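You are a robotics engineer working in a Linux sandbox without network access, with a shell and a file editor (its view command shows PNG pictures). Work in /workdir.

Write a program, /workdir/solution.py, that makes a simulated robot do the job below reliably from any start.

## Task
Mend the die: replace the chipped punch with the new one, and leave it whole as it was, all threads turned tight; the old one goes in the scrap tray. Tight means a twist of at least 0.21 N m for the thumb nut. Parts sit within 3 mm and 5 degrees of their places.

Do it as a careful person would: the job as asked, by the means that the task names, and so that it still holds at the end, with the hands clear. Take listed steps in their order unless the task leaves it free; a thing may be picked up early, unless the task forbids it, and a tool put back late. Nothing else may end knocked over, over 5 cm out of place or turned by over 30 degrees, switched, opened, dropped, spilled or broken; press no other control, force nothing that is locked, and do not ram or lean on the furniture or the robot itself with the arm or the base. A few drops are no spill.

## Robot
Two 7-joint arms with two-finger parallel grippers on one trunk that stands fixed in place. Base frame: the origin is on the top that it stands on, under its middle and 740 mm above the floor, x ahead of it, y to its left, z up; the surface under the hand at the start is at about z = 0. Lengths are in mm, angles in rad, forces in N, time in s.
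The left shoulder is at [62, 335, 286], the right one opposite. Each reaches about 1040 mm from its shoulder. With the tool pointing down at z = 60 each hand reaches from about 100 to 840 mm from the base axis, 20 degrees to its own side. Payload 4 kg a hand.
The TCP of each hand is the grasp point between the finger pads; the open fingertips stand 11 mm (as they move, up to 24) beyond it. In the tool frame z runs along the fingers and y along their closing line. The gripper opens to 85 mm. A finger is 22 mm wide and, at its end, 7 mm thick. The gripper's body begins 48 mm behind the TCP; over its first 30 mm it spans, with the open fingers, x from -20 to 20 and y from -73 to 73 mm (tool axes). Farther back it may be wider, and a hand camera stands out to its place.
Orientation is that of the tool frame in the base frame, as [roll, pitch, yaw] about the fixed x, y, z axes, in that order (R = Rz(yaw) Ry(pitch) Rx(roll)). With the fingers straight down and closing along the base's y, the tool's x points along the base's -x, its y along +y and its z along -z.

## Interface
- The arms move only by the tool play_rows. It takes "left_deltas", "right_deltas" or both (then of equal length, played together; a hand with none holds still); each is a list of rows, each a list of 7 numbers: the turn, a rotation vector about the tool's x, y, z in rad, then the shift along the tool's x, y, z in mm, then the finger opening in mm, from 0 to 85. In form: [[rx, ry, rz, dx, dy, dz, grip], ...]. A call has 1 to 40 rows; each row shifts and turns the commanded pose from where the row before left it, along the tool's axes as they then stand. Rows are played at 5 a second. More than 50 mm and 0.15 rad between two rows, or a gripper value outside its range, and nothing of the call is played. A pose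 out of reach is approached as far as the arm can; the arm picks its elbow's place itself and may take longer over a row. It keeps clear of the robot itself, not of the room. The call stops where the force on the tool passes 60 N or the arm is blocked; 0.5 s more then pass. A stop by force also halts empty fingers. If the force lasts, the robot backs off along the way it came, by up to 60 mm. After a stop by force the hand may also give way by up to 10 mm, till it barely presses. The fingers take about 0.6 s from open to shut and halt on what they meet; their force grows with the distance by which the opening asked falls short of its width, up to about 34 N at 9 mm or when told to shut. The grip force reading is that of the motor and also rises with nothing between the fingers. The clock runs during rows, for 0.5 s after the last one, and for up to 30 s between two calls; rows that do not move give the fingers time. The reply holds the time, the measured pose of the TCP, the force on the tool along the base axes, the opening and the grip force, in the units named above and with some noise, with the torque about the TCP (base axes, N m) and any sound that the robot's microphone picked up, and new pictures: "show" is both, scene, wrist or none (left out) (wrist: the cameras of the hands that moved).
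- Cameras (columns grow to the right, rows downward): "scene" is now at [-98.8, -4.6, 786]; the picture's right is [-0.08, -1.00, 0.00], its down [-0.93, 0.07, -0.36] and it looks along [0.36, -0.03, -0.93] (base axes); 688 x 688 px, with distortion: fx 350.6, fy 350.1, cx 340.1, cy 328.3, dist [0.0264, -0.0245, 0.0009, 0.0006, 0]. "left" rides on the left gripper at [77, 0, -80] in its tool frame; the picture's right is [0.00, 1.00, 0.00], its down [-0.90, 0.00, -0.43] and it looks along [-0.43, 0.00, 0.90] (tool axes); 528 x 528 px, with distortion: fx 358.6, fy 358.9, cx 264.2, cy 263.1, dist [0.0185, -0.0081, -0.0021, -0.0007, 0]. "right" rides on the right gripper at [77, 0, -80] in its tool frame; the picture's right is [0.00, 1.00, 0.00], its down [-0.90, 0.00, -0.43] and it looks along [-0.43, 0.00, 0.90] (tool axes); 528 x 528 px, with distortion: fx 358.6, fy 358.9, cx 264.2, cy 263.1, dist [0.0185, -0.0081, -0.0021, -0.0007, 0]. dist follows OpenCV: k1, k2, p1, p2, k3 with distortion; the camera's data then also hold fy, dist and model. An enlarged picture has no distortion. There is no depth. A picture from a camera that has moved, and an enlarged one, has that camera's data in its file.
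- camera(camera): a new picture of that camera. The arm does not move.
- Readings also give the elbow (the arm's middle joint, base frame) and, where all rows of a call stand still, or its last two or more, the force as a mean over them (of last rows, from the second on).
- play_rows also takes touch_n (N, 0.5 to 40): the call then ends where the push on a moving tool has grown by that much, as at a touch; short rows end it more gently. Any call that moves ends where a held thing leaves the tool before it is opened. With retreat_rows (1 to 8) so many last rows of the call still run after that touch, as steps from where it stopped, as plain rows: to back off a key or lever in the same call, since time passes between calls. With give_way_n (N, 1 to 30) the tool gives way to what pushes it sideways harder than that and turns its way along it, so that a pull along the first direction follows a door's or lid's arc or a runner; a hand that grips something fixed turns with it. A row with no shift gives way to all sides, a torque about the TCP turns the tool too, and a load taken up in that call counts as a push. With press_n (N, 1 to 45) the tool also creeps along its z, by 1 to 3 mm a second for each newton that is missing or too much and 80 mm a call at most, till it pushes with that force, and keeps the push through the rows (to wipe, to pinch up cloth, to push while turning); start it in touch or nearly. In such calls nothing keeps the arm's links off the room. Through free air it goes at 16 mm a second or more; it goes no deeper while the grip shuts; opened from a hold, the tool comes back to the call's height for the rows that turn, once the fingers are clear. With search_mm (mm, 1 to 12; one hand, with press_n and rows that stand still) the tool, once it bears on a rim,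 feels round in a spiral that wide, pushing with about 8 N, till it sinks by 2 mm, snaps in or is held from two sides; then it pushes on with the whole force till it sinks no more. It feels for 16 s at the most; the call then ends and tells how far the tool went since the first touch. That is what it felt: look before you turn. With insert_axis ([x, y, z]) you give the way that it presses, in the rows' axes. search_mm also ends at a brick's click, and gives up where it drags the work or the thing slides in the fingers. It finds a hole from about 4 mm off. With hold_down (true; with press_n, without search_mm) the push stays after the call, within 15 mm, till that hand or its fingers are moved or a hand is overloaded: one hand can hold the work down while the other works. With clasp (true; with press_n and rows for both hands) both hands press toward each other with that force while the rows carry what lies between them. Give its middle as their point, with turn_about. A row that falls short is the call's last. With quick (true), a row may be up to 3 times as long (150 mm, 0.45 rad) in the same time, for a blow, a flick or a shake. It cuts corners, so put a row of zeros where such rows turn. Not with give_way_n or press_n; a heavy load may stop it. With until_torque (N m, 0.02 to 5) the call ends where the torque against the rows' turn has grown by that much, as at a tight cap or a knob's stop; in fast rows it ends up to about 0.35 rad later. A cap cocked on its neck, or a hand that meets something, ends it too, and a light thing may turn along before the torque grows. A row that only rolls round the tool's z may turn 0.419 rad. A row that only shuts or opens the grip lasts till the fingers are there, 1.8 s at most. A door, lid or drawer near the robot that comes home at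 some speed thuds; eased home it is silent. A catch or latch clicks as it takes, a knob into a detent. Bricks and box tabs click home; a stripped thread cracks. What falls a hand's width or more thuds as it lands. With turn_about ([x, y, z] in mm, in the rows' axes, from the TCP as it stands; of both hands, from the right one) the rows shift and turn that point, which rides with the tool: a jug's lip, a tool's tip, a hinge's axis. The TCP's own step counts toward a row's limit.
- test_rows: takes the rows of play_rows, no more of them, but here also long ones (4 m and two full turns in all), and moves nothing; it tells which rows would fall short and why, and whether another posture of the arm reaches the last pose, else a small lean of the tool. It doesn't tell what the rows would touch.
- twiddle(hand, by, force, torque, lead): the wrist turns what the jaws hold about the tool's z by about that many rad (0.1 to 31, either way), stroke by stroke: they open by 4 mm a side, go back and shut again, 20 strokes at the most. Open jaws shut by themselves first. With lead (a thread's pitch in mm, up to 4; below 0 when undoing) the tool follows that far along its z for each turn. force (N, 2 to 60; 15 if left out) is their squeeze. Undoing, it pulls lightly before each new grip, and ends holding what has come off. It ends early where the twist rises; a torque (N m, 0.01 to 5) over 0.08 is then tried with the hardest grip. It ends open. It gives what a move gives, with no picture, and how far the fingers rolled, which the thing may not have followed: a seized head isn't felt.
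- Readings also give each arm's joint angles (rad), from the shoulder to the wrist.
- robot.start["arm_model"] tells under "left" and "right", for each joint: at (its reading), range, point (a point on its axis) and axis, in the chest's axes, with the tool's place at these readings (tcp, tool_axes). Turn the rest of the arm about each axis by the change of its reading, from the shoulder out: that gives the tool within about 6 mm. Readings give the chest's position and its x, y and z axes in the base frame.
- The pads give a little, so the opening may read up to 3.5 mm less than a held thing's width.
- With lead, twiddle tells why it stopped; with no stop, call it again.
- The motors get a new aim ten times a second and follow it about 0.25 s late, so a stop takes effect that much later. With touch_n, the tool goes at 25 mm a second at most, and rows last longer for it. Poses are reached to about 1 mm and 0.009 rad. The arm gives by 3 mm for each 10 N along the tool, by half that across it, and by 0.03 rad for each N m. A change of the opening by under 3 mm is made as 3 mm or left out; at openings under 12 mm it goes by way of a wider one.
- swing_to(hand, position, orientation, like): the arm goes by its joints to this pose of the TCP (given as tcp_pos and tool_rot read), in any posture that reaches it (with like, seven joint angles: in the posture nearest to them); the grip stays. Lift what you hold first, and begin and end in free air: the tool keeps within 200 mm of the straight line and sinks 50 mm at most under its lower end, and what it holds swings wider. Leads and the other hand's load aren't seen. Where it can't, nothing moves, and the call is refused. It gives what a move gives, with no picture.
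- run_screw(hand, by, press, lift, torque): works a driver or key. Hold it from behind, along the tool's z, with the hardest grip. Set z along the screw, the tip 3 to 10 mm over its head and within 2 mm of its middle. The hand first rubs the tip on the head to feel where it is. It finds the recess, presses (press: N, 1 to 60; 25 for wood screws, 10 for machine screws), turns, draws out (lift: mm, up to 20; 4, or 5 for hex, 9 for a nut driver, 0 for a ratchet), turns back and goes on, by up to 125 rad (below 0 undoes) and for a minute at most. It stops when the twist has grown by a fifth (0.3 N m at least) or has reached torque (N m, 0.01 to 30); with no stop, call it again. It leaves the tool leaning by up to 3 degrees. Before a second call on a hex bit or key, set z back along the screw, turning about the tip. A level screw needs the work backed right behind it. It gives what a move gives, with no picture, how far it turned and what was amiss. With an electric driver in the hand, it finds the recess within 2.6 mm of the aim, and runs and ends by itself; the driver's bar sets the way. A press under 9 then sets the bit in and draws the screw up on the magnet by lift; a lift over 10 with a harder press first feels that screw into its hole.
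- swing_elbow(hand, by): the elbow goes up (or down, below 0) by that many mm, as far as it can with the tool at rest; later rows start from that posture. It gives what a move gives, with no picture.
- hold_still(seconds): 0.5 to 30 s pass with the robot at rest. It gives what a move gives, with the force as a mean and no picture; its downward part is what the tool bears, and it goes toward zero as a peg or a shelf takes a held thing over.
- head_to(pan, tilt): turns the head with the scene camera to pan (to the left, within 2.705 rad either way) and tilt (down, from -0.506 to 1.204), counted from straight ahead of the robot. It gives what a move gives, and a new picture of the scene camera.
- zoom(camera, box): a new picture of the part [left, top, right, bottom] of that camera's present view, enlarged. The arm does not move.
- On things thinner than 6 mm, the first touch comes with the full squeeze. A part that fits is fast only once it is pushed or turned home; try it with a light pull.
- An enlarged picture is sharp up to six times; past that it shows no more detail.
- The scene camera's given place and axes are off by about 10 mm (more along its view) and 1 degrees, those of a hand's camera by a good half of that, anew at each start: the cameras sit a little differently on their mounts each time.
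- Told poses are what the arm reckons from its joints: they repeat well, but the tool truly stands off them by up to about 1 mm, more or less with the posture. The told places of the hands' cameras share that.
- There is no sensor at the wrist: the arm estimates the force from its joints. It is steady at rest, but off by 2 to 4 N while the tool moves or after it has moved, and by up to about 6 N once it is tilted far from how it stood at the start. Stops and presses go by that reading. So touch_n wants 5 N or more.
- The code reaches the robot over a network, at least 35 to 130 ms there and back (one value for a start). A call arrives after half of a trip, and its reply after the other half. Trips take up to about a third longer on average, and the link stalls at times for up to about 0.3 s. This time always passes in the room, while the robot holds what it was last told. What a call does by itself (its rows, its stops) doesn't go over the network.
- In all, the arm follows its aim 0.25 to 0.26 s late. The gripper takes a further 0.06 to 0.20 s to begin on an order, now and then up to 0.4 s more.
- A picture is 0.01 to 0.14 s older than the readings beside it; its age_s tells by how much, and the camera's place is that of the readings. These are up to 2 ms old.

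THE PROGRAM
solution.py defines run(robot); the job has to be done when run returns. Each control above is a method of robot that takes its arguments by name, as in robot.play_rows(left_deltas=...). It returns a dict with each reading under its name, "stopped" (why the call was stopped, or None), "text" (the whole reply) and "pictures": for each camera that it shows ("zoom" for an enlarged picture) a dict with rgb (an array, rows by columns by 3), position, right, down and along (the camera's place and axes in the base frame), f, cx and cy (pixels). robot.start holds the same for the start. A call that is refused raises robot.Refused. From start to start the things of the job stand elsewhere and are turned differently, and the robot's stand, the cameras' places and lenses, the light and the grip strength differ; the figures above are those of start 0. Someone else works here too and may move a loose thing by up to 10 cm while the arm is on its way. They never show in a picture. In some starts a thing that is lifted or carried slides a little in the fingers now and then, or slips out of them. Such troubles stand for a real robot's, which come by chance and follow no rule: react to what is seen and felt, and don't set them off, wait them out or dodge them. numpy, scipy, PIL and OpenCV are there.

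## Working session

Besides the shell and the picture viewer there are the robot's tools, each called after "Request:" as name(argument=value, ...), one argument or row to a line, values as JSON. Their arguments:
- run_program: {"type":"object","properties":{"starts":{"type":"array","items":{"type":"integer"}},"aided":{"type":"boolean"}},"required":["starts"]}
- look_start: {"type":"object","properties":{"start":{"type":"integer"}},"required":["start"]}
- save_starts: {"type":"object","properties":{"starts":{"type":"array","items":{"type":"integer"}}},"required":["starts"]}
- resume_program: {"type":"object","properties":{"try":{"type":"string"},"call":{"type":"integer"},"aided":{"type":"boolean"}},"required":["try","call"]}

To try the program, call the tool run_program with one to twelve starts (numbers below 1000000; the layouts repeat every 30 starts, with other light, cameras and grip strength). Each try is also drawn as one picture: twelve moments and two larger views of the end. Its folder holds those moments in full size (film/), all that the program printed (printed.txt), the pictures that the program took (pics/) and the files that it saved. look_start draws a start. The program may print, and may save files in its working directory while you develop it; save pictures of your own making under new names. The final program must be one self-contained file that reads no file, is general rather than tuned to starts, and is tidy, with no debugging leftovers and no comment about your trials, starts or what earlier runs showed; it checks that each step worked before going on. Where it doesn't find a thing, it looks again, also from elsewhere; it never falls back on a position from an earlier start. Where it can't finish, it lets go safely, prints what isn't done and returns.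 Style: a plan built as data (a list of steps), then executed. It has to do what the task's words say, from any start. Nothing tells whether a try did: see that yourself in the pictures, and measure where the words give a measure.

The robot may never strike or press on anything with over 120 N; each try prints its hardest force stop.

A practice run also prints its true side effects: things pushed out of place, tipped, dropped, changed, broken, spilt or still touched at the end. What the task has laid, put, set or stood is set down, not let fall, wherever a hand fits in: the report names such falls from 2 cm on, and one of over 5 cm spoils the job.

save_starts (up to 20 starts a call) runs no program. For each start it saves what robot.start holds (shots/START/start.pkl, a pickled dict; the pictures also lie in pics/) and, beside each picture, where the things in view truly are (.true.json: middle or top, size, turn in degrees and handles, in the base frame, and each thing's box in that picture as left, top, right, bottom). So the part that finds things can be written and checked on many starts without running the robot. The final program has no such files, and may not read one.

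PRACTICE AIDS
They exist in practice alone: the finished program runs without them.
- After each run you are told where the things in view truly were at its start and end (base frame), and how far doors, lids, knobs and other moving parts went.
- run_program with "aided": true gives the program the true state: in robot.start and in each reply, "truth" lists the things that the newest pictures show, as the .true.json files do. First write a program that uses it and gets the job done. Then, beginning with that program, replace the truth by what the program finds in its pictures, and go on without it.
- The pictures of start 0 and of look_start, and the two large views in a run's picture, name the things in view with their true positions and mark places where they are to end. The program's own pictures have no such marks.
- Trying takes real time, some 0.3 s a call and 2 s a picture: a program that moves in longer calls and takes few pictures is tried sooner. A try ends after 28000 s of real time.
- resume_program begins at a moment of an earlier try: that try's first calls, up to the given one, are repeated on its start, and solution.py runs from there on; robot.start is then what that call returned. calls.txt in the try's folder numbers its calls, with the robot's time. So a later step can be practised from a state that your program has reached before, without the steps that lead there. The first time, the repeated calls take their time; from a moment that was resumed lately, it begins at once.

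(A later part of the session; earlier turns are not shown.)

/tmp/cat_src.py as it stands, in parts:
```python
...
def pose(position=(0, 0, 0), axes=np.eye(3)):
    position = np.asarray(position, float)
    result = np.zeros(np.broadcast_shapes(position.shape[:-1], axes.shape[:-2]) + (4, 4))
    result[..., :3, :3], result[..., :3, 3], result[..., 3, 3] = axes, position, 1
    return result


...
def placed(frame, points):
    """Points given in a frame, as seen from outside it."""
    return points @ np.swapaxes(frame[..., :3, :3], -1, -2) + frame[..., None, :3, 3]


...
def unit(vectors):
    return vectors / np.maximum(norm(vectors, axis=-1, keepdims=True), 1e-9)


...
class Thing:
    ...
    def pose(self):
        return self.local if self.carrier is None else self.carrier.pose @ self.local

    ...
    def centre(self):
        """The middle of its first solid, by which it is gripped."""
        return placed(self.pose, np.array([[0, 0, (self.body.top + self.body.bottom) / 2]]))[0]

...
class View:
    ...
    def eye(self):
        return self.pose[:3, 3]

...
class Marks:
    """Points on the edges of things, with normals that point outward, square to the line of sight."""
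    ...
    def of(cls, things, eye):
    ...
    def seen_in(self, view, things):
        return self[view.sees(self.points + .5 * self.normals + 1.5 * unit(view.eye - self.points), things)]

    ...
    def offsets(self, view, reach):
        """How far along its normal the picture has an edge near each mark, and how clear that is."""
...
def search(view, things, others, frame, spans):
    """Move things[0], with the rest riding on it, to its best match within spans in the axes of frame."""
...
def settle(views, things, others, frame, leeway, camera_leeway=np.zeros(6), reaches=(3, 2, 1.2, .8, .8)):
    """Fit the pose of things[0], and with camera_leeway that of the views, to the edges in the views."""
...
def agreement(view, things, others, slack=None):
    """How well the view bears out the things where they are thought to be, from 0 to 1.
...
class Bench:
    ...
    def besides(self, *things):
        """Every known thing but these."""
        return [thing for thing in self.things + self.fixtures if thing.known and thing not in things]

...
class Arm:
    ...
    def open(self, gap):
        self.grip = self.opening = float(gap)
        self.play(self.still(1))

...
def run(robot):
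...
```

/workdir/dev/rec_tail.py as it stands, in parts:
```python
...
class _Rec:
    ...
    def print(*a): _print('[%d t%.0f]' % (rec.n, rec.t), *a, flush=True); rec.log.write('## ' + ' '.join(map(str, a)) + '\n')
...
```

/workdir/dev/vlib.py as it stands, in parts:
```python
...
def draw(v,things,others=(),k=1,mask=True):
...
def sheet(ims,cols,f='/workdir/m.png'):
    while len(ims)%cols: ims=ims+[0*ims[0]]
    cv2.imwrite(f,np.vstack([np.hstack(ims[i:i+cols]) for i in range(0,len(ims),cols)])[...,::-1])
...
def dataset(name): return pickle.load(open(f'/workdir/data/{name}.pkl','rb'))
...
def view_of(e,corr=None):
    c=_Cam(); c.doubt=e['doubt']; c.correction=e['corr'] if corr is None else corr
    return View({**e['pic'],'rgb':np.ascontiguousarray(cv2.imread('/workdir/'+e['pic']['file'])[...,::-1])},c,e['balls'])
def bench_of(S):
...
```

View /workdir/m.png

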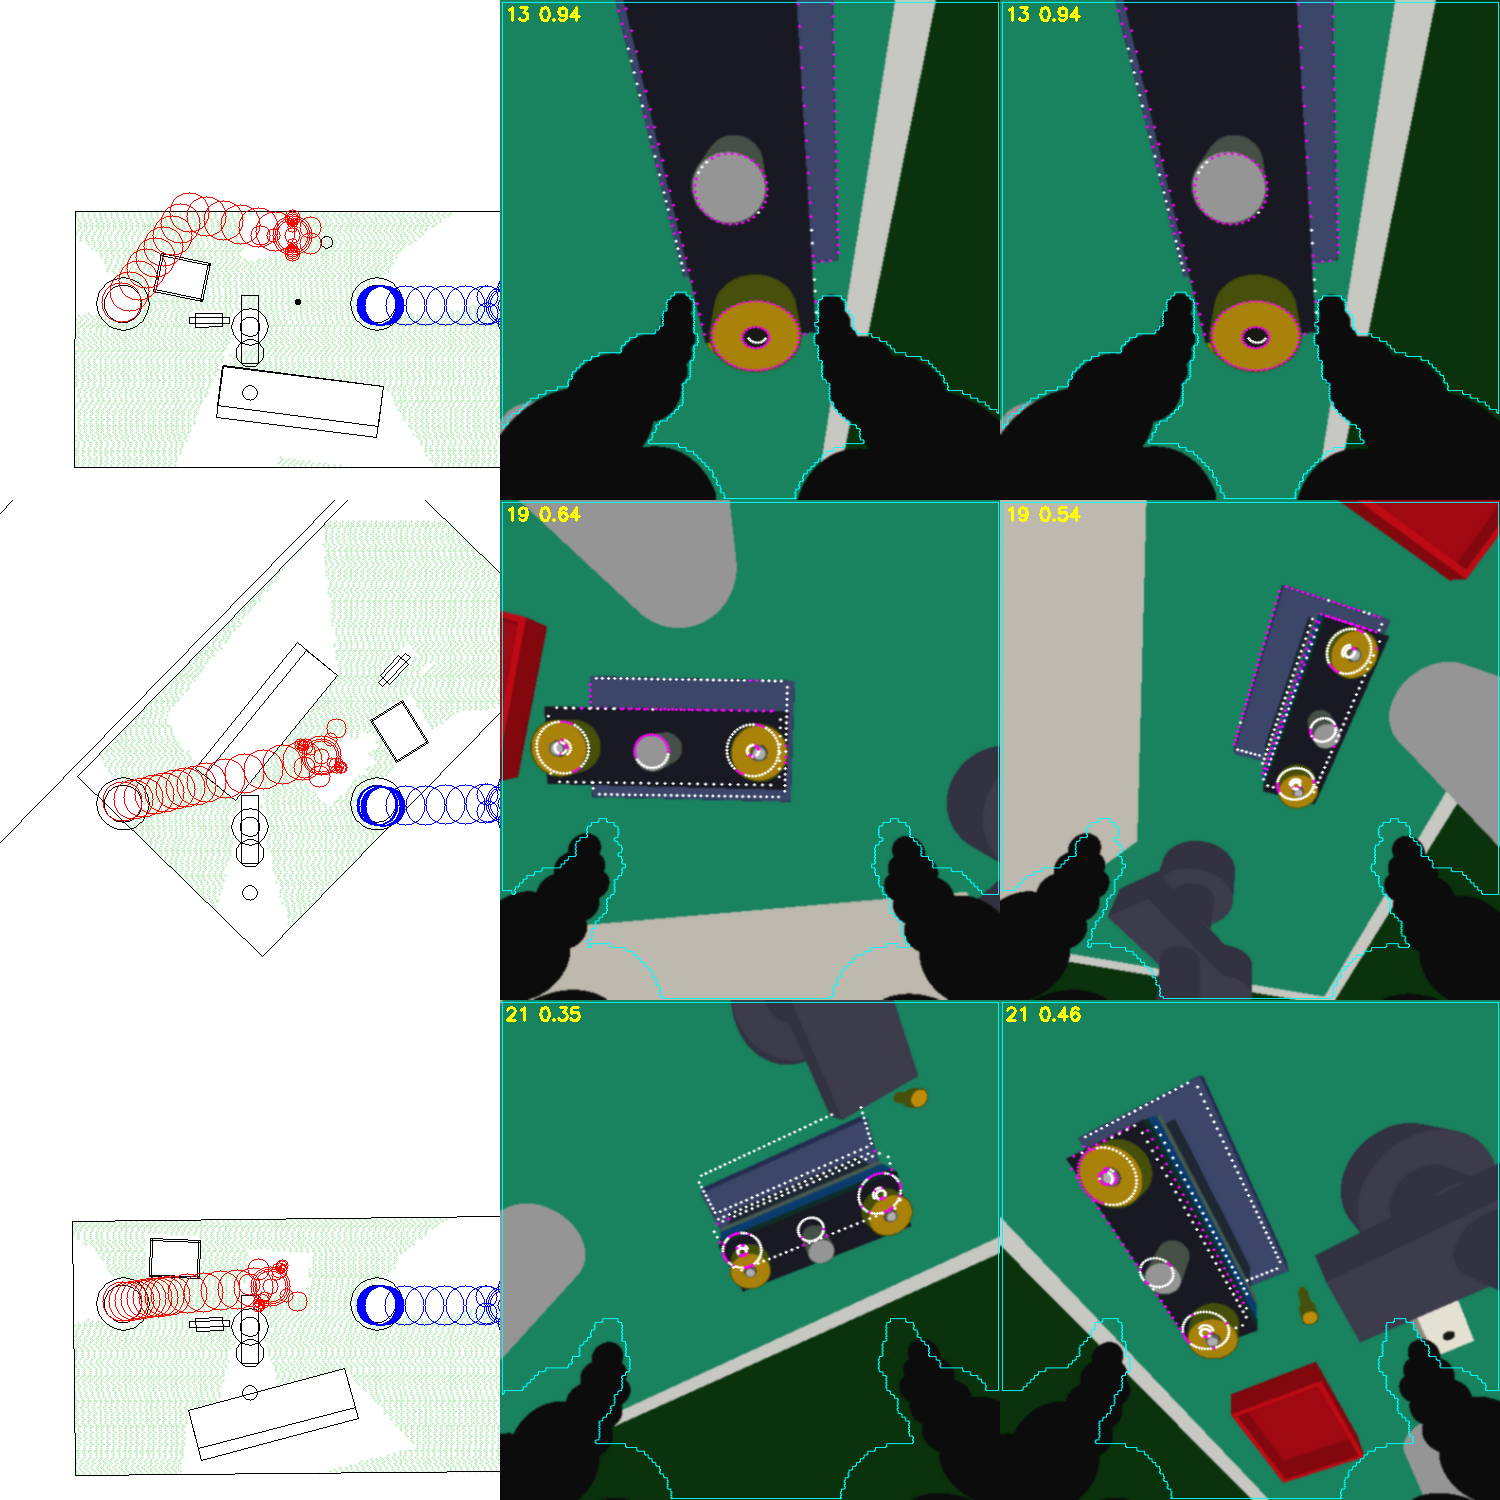

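View /workdir/m2.png

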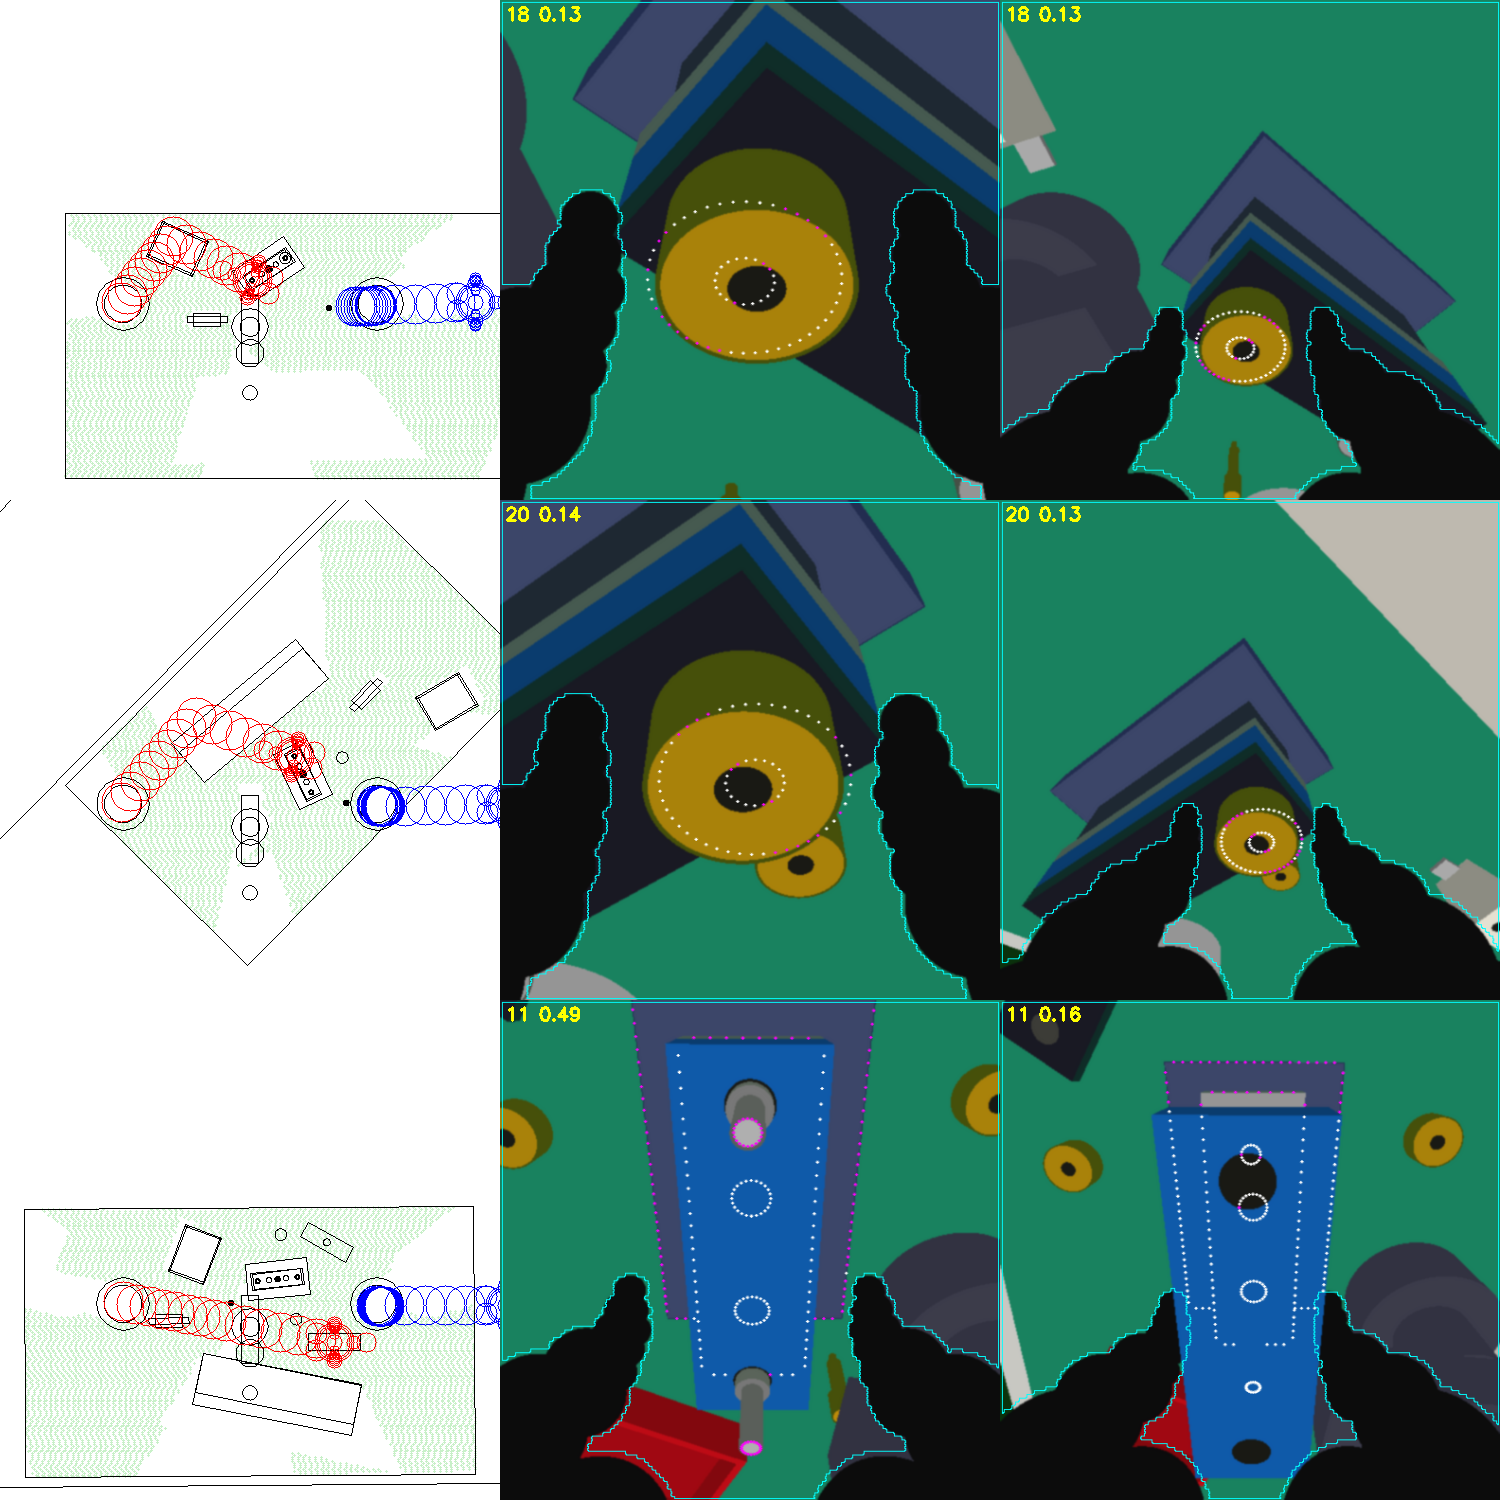

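```bash
cd /workdir; export OMP_NUM_THREADS=1 OPENBLAS_NUM_THREADS=1
cat dev/t5.py
cat > /tmp/h.py <<'E'
exec(open('/workdir/dev/vlib.py').read())
for run in('012_start0','012_start1'):
  D=None
  for e in dataset(run):
    if e['fn'].startswith('measure<hover'): D=e['before']['things']['die']['pose']
    if e['fn'].startswith('measure<wind_up') or e['fn'].startswith('measure<screw'):
        b=bench_of(e['before']); v=view_of(e); t=b[e['who']]; o=b.besides(t); out=[]; D0=b.die.pose
        for DD,lee in((D0,.3),(D,.3),(D,1),(D,3)):
            b.die.pose=DD; t.pose=b.die.pose@t.seat
            search(v,[t],o,pose(t.centre),[0,0,11,0,0,0]); settle([v],[t],o,pose(t.centre),[lee,lee,3,0,0,0]); out.append('%.2f %s'%(agreement(v,[t],o),(t.pose-b.die.pose@t.seat)[:3,3]+[0,0,7.5]))
        tr=min((x for x in e['truth'] if x['name']=='thumb nut'),key=lambda x:norm(np.array(x['centre'][:2])-t.centre[:2]))
        print(e['n'],e['fn'].split('<')[2][:5],*out,tr['centre'][2]-105.5,sep=' | ')
E
python3 /tmp/h.py
```

```text
exec(open('/workdir/dev/vlib.py').read())
class R:
    Refused=ZeroDivisionError
    def __init__(s,n): s.start=start_of(n)
    def zoom(s,camera,box): return dict(pictures=dict(zoom=undist(s.start['pictures'][camera])))
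ims=[]; out={}
for s in range(30):
    t0=time.time(); j=Shop(R(s)); T=truth_of(s); b=j.bench
    j.head=Camera('scene',j.link.readings['pictures']['scene'],25); v=j.view(j.head); j.overlook(v)
    o='%2d %.1fs top %4.0f %4.0f at %4.0f %4.0f %4.0f walls %d'%(s,time.time()-t0,b.top.body.length,b.top.body.width,*b.top.pose[:2,3],np.degrees(heading(b.top.pose)),len(b.walls))
    for th,n in((b.die,'die base'),(b.leaflet,'leaflet'),(b.tray,'scrap tray'),(b.rack,'')):
        if not th.known: o+=' | %-18s'%'none'; continue
        e=th.pose[:2,3]-(T[n].get('centre',T[n].get('top'))[:2] if n in T else 0)
        o+=' | %4.0f %4.0f ag %.2f %s'%(*e,agreement(v,b.group(th),b.besides(*b.group(th))),' ' if n in T else '?')
    print(o)
    out[s]=dict(top=(b.top.body.length,b.top.body.width,b.top.pose),walls=[w.pose for w in b.walls],**{t.name:t.pose if t.known else None for t in(b.die,b.leaflet,b.tray,b.rack)})
    im=draw(v,[t for t in b.things if t.known],b.fixtures)
    L,W=b.top.body.length/2,b.top.body.width/2
    cv2.polylines(im,[v.project(placed(b.top.pose,np.array([[L,W,0],[L,-W,0],[-L,-W,0],[-L,W,0]]))).astype(np.int32)],True,(255,255,0),1)
    for w in b.walls: cv2.polylines(im,[v.project(placed(w.pose,np.array([[0,-300,0],[0,300,0]]))).astype(np.int32)],False,(255,0,0),2)
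    ims.append(cv2.resize(im,(400,400),interpolation=cv2.INTER_AREA))
pickle.dump(out,open('/workdir/dev/layouts.pkl','wb'))
sheet(ims[:15],5); sheet(ims[15:],5,'/workdir/m2.png')
72 | unscr | 1.00 [-0.08  0.22  0.95] | 0.46 [-0.18  0.18  1.34] | 1.00 [-0.4   1.56  0.58] | 1.00 [ 0.11  2.25 -0.31] | -0.5
83 | unscr | 1.00 [-0.14  0.27  1.93] | 0.30 [-0.1   0.09  2.6 ] | 1.00 [-0.43  1.88  1.75] | 1.00 [-0.    2.38  1.05] | 1.5
93 | unscr | 1.00 [-0.08  0.27  3.61] | 0.39 [-0.09  0.11  3.75] | 1.00 [-0.25  1.77  2.86] | 1.00 [0.19 2.28 2.15] | 2.5
103 | unscr | 1.00 [-0.11  0.28  5.3 ] | 0.31 [-0.12  0.14  5.36] | 0.93 [-0.37  1.84  4.51] | 0.93 [0.08 2.37 3.76] | 3.5
116 | unscr | 0.96 [-0.11  0.27  6.31] | 0.33 [-0.17  0.18  6.25] | 0.96 [-0.39  1.78  5.4 ] | 0.96 [-0.01  2.23  4.78] | 5.5
131 | unscr | 1.00 [-0.1   0.27  7.7 ] | 0.21 [-0.09  0.1   7.81] | 1.00 [-0.49  1.93  6.87] | 1.00 [-0.07  2.43  6.18] | 6.5
174 | unscr | 1.00 [-0.05  0.23  0.43] | 0.79 [-0.24  0.35  1.75] | 1.00 [0.25 1.66 0.5 ] | 1.00 [ 0.93  2.26 -0.43] | -0.5
185 | unscr | 1.00 [-0.02  0.22  1.69] | 0.70 [-0.15  0.22  2.87] | 1.00 [0.46 1.66 1.73] | 1.00 [1.06 2.14 0.89] | 1.5
197 | unscr | 1.00 [-0.1   0.31  2.93] | 0.68 [-0.13  0.22  4.56] | 1.00 [0.33 1.78 3.08] | 1.00 [0.98 2.31 2.2 ] | 2.5
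209 | unscr | 1.00 [-0.    0.19  5.53] | 0.70 [-0.17  0.25  5.39] | 1.00 [0.21 1.77 4.28] | 1.00 [0.86 2.31 3.39] | 3.5
221 | unscr | 1.00 [-0.02  0.21  6.74] | 0.39 [-0.08  0.14  6.71] | 1.00 [0.09 1.84 5.53] | 1.00 [0.69 2.37 4.64] | 5.5
233 | unscr | 1.00 [0.   0.19 8.36] | 0.65 [-0.18  0.24  7.87] | 1.00 [0.2  1.7  6.88] | 1.00 [0.75 2.18 6.08] | 6.5
705 | screw | 1.00 [0.48 0.35 8.3 ] | 0.77 [ 0.33  0.24 10.72] | 1.00 [ 1.48 -0.15  9.65] | 1.00 [ 2.5  -1.17  8.16] | 7.5
719 | screw | 1.00 [0.4  0.39 6.99] | 0.67 [0.24 0.27 9.42] | 1.00 [1.61 0.06 8.29] | 1.00 [ 2.62 -0.67  6.94] | 6.5
734 | screw | 1.00 [0.4  0.47 5.82] | 0.80 [0.28 0.34 8.  ] | 1.00 [1.7  0.12 6.81] | 1.00 [ 2.6  -0.46  5.67] | 5.5
780 | screw | 1.00 [0.35 0.25 4.71] | 0.58 [0.22 0.2  7.53] | 1.00 [1.4  0.14 6.45] | 1.00 [ 2.81 -0.99  4.69] | 3.5
793 | screw | 0.71 [0.2  0.21 3.7 ] | 0.70 [0.19 0.17 6.44] | 1.00 [ 1.57 -0.05  4.91] | 1.00 [ 2.65 -0.91  3.5 ] | 2.5
808 | screw | 1.00 [0.41 0.49 2.25] | 0.73 [0.17 0.2  4.77] | 1.00 [1.68 0.22 3.47] | 1.00 [ 2.79 -0.51  2.1 ] | 1.5
836 | screw | 1.00 [0.39 0.44 1.02] | 0.58 [0.16 0.22 3.66] | 1.00 [1.82 0.28 2.12] | 1.00 [ 2.93 -0.38  0.79] | 0.5
861 | put_o | 0.95 [ 0.27 -0.35  0.38] | 0.18 [ 0.06 -0.07  2.08] | 1.00 [ 0.79 -2.22  1.26] | 0.95 [ 0.33 -2.7   0.56] | -0.5
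939 | screw | 1.00 [0.31 0.08 8.68] | 1.00 [-0.02  0.09  9.58] | 0.96 [-0.13  1.36  8.44] | 0.96 [-0.13  2.37  7.41] | 7.5
952 | screw | 1.00 [0.23 0.12 8.06] | 0.95 [-0.05  0.1   9.03] | 0.96 [-0.28  1.35  7.8 ] | 1.00 [-0.3   2.14  6.92] | 7.5
965 | screw | 0.96 [0.29 0.09 7.07] | 0.96 [0.05 0.09 8.13] | 0.97 [-0.09  1.    7.26] | 0.90 [-0.19  2.24  6.01] | 6.5
978 | screw | 1.00 [0.26 0.12 5.75] | 1.00 [-0.06  0.08  6.84] | 1.00 [-0.2   1.09  5.87] | 0.96 [-0.32  2.21  4.69] | 4.5
992 | screw | 1.00 [0.42 0.13 5.91] | 0.96 [0.02 0.08 6.85] | 0.93 [-0.12  1.06  5.91] | 0.96 [-0.43  2.42  4.48] | 4.5
1005 | screw | 1.00 [0.11 0.15 4.7 ] | 1.00 [0.03 0.1  6.02] | 1.00 [-0.19  1.11  5.02] | 1.00 [-0.44  2.21  3.84] | 4.5
1019 | screw | 1.00 [0.12 0.13 4.09] | 0.96 [-0.02  0.09  5.43] | 1.00 [-0.41  1.18  4.4 ] | 0.96 [-0.7   2.31  3.19] | 3.5
1032 | screw | 0.96 [0.07 0.12 3.96] | 0.96 [-0.07  0.07  5.3 ] | 0.96 [-0.34  0.91  4.47] | 0.96 [-0.55  2.03  3.27] | 3.5
1048 | screw | 1.00 [0.11 0.11 3.06] | 1.00 [-0.01  0.08  4.2 ] | 1.00 [-0.22  0.85  3.43] | 1.00 [-0.49  2.14  2.1 ] | 2.5
1064 | screw | 1.00 [0.21 0.14 3.2 ] | 0.95 [-0.08  0.07  4.5 ] | 1.00 [-0.5   1.09  3.52] | 1.00 [-0.78  2.23  2.26] | 2.5
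1080 | screw | 1.00 [0.03 0.13 1.46] | 1.00 [-0.1   0.07  2.9 ] | 1.00 [-0.43  0.99  2.  ] | 0.96 [-0.85  2.3   0.57] | 0.5
1095 | put_o | 1.00 [-0.18 -0.08  0.45] | 1.00 [0.05 0.2  1.64] | 1.00 [-0.46  0.85  0.82] | 1.00 [-1.36  1.6  -0.42] | -0.5
66 | unscr | 1.00 [ 0.02 -0.06  0.33] | 1.00 [ 0.44 -0.12  1.6 ] | 1.00 [ 0.69 -1.05  0.61] | 1.00 [ 0.67 -1.6   0.06] | -0.5
76 | unscr | 1.00 [-0.08 -0.08  1.69] | 1.00 [ 0.43 -0.13  2.56] | 1.00 [ 0.63 -1.01  1.67] | 1.00 [ 0.6  -1.47  1.17] | 1.5
88 | unscr | 1.00 [-0.1  -0.08  2.96] | 1.00 [ 0.33 -0.15  3.96] | 1.00 [ 0.45 -1.08  3.01] | 1.00 [ 0.41 -1.63  2.43] | 2.5
101 | unscr | 1.00 [ 0.09 -0.11  4.41] | 1.00 [ 0.44 -0.12  5.58] | 1.00 [ 0.76 -1.16  4.51] | 1.00 [ 0.71 -1.68  3.95] | 3.5
111 | unscr | 1.00 [ 0.01 -0.11  5.8 ] | 1.00 [ 0.38 -0.09  7.08] | 1.00 [ 0.65 -1.18  5.98] | 1.00 [ 0.59 -1.77  5.35] | 5.5
126 | unscr | 1.00 [-0.02 -0.1   7.06] | 0.92 [ 0.38 -0.04  8.24] | 1.00 [ 0.91 -1.08  7.15] | 1.00 [ 0.88 -1.62  6.58] | 6.5
167 | unscr | 1.00 [ 0.32 -0.1   1.13] | 1.00 [-0.16  0.22  1.42] | 1.00 [0.12 0.98 0.59] | 1.00 [ 0.49  1.58 -0.12] | -0.5
179 | unscr | 1.00 [ 0.34 -0.11  2.16] | 1.00 [-0.17  0.21  2.22] | 1.00 [0.25 1.24 1.23] | 1.00 [0.6  1.73 0.6 ] | 0.5
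189 | unscr | 1.00 [ 0.3  -0.07  2.73] | 1.00 [-0.21  0.26  3.04] | 1.00 [0.12 1.2  2.03] | 1.00 [0.45 1.67 1.42] | 1.5
199 | unscr | 1.00 [ 0.34 -0.12  3.92] | 1.00 [-0.15  0.23  4.04] | 1.00 [0.29 1.25 2.97] | 1.00 [0.63 1.73 2.33] | 2.5
209 | unscr | 1.00 [ 0.38 -0.15  4.57] | 1.00 [-0.05  0.19  4.65] | 1.00 [0.43 1.1  3.65] | 1.00 [0.8  1.62 2.99] | 3.5
221 | unscr | 1.00 [ 0.38 -0.15  5.62] | 1.00 [-0.05  0.19  5.57] | 1.00 [0.42 1.07 4.61] | 1.00 [0.8  1.6  3.92] | 4.5
231 | unscr | 0.73 [ 0.41 -0.26  6.49] | 1.00 [-0.1   0.22  6.32] | 1.00 [0.34 1.14 5.32] | 1.00 [0.72 1.69 4.63] | 4.5
244 | unscr | 1.00 [ 0.35 -0.12  7.21] | 1.00 [-0.22  0.27  7.14] | 1.00 [0.16 1.3  6.06] | 1.00 [0.49 1.78 5.43] | 5.5
259 | unscr | 1.00 [ 0.39 -0.16  8.19] | 1.00 [-0.16  0.23  8.04] | 1.00 [0.27 1.22 7.  ] | 1.00 [0.67 1.79 6.28] | 6.5
```

```bash
cd /workdir; export OMP_NUM_THREADS=1 OPENBLAS_NUM_THREADS=1
cat > /tmp/h.py <<'E'
exec(open('/workdir/dev/vlib.py').read())
ims=[]
for run in('012_start0','012_start1','012_start4'):
  for e in dataset(run):
    if e['fn'].startswith(('locate<measure','check_hold<put','measure<straddle','measure<hover')) and e['who'].endswith('nut'):
        b=bench_of(e['after']); v=view_of(e); t=b[e['who']]; o=b.besides(t)
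        m=Marks.of([t],v.eye).seen_in(v,[t]+o); miss,cl=m.offsets(v,1); L=placed(inv(t.pose),m.points); r=norm(L[:,:2],axis=-1)
        toward=unit(L*(1,1,0))@unit(placed(inv(t.pose),v.eye[None])[0]*(1,1,0))
        f=lambda k:'%5.2f'%np.median(miss[k]) if k.any() else '  -  '
        print(run[-1],e['n'],e['fn'][:24].ljust(24),'d %.0f'%norm(v.eye-t.centre),'outer near/side/far',f((r>10)&(toward>.6)),f((r>10)&(abs(toward)<.5)),f((r>10)&(toward<-.6)),'hole',f((r<10)&(toward>.6)),f((r<10)&(abs(toward)<.5)),f((r<10)&(toward<-.6)))
        if e['fn'].startswith('check_hold') and len(ims)<3: ims.append(draw(v,[t],o,mask=False))
sheet(ims,3)
E
python3 /tmp/h.py
```

```text
0 60 measure<hover<reach_nut< d 162 outer near/side/far -0.15 -0.14 -0.08 hole -0.01 -0.00   -  
0 63 measure<straddle<reach_n d 144 outer near/side/far -0.39  0.11 -0.10 hole  0.09  0.03  0.21
0 141 check_hold<put<bring<tak d 124 outer near/side/far -0.05 -0.09 -0.01 hole -0.03 -0.02 -0.01
0 156 locate<measure<put<bring d 161 outer near/side/far -0.13 -0.09 -0.12 hole -0.02 -0.01  0.01
0 162 measure<hover<reach_nut< d 162 outer near/side/far -0.18 -0.13 -0.13 hole  0.01 -0.08   -  
0 165 measure<straddle<reach_n d 146 outer near/side/far -0.19 -0.10 -0.08 hole  0.04 -0.14   -  
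0 241 check_hold<put<bring<tak d 125 outer near/side/far -0.06 -0.14 -0.02 hole -0.01  0.02  0.00
0 255 locate<measure<put<bring d 163 outer near/side/far -0.14 -0.11 -0.14 hole  0.00  0.01  0.01
0 637 locate<measure<hover<tak d 253 outer near/side/far -0.12 -0.12 -0.13 hole  0.02  0.01  0.01
0 639 locate<measure<straddle< d 147 outer near/side/far -0.09 -0.07 -0.08 hole -0.01 -0.01 -0.00
0 646 check_hold<put<bring<put d 123 outer near/side/far -0.02 -0.03 -0.00 hole -0.03 -0.03 -0.02
0 696 measure<hover<reach_nut< d 156 outer near/side/far -0.13  0.05 -0.06 hole -0.01 -0.01 -0.05
0 699 measure<straddle<reach_n d 148 outer near/side/far -0.13  0.30 -0.03 hole  0.03 -0.01  0.01
0 768 measure<hover<reach_nut< d 158 outer near/side/far -0.12 -0.08 -0.06 hole  0.08 -0.02 -0.05
0 771 measure<straddle<reach_n d 147 outer near/side/far -0.14  0.06 -0.07 hole  0.00 -0.01 -0.03
0 867 locate<measure<hover<tak d 253 outer near/side/far -0.08 -0.07 -0.08 hole -0.01 -0.02 -0.01
0 869 locate<measure<straddle< d 149 outer near/side/far  0.01  0.07  0.01 hole -0.03 -0.07 -0.05
0 879 check_hold<put<bring<put d 123 outer near/side/far -0.02  0.02 -0.01 hole -0.05 -0.07 -0.04
0 930 measure<hover<reach_nut< d 156 outer near/side/far -0.14 -0.09 -0.08 hole -0.06  0.00 -0.02
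0 933 measure<straddle<reach_n d 146 outer near/side/far -0.20 -0.11 -0.09 hole -0.03  0.01 -0.01
1 54 measure<hover<reach_nut< d 160 outer near/side/far -0.28 -0.02 -0.11 hole  0.13  0.05   -  
1 57 measure<straddle<reach_n d 143 outer near/side/far -0.33 -0.10 -0.08 hole  0.16  0.04   -  
1 136 check_hold<put<bring<tak d 121 outer near/side/far -0.04 -0.00 -0.02 hole  0.00 -0.02 -0.02
1 151 locate<measure<put<bring d 157 outer near/side/far -0.14 -0.04 -0.06 hole  0.07 -0.00 -0.04
1 157 measure<hover<reach_nut< d 159 outer near/side/far -0.30  0.01 -0.12 hole  0.20  0.07  0.17
1 160 measure<straddle<reach_n d 144 outer near/side/far -0.36 -0.00 -0.10 hole  0.21  0.07  0.10
1 267 check_hold<put<bring<tak d 122 outer near/side/far -0.05 -0.04 -0.03 hole  0.02  0.01 -0.03
1 285 locate<measure<put<bring d 159 outer near/side/far -0.10 -0.06 -0.08 hole  0.02  0.02  0.04
1 503 locate<measure<hover<tak d 250 outer near/side/far -0.14 -0.12 -0.13 hole  0.04  0.05  0.05
1 505 locate<measure<straddle< d 145 outer near/side/far -0.13 -0.02 -0.10 hole  0.02 -0.01 -0.00
1 515 check_hold<put<bring<put d 121 outer near/side/far -0.04 -0.02 -0.02 hole -0.03 -0.02  0.00
1 538 measure<hover<reach_nut< d 152 outer near/side/far -0.23 -0.08 -0.07 hole -0.01  0.01 -0.03
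1 541 measure<straddle<reach_n d 141 outer near/side/far -0.47  0.08 -0.16 hole  0.08  0.07 -0.02
4 63 measure<hover<reach_nut< d 154 outer near/side/far -0.25 -0.02 -0.17 hole  0.12  0.05 -0.01
4 66 measure<straddle<reach_n d 139 outer near/side/far -0.17  0.22 -0.11 hole  0.45  0.55  0.07
4 143 check_hold<put<bring<tak d 116 outer near/side/far -0.06 -0.09 -0.02 hole -0.01  0.03  0.02
4 157 locate<measure<put<bring d 156 outer near/side/far -0.06 -0.03 -0.01 hole  0.05  0.01 -0.00
4 163 measure<hover<reach_nut< d 156 outer near/side/far -0.13 -0.06 -0.04 hole  0.05 -0.03   -  
4 166 measure<straddle<reach_n d 140 outer near/side/far -0.18  0.05 -0.07 hole  0.04 -0.15   -  
4 235 check_hold<put<bring<tak d 117 outer near/side/far -0.04 -0.00 -0.01 hole  0.00  0.01  0.00
4 254 locate<measure<put<bring d 156 outer near/side/far -0.07 -0.02 -0.06 hole  0.03  0.01  0.03
```

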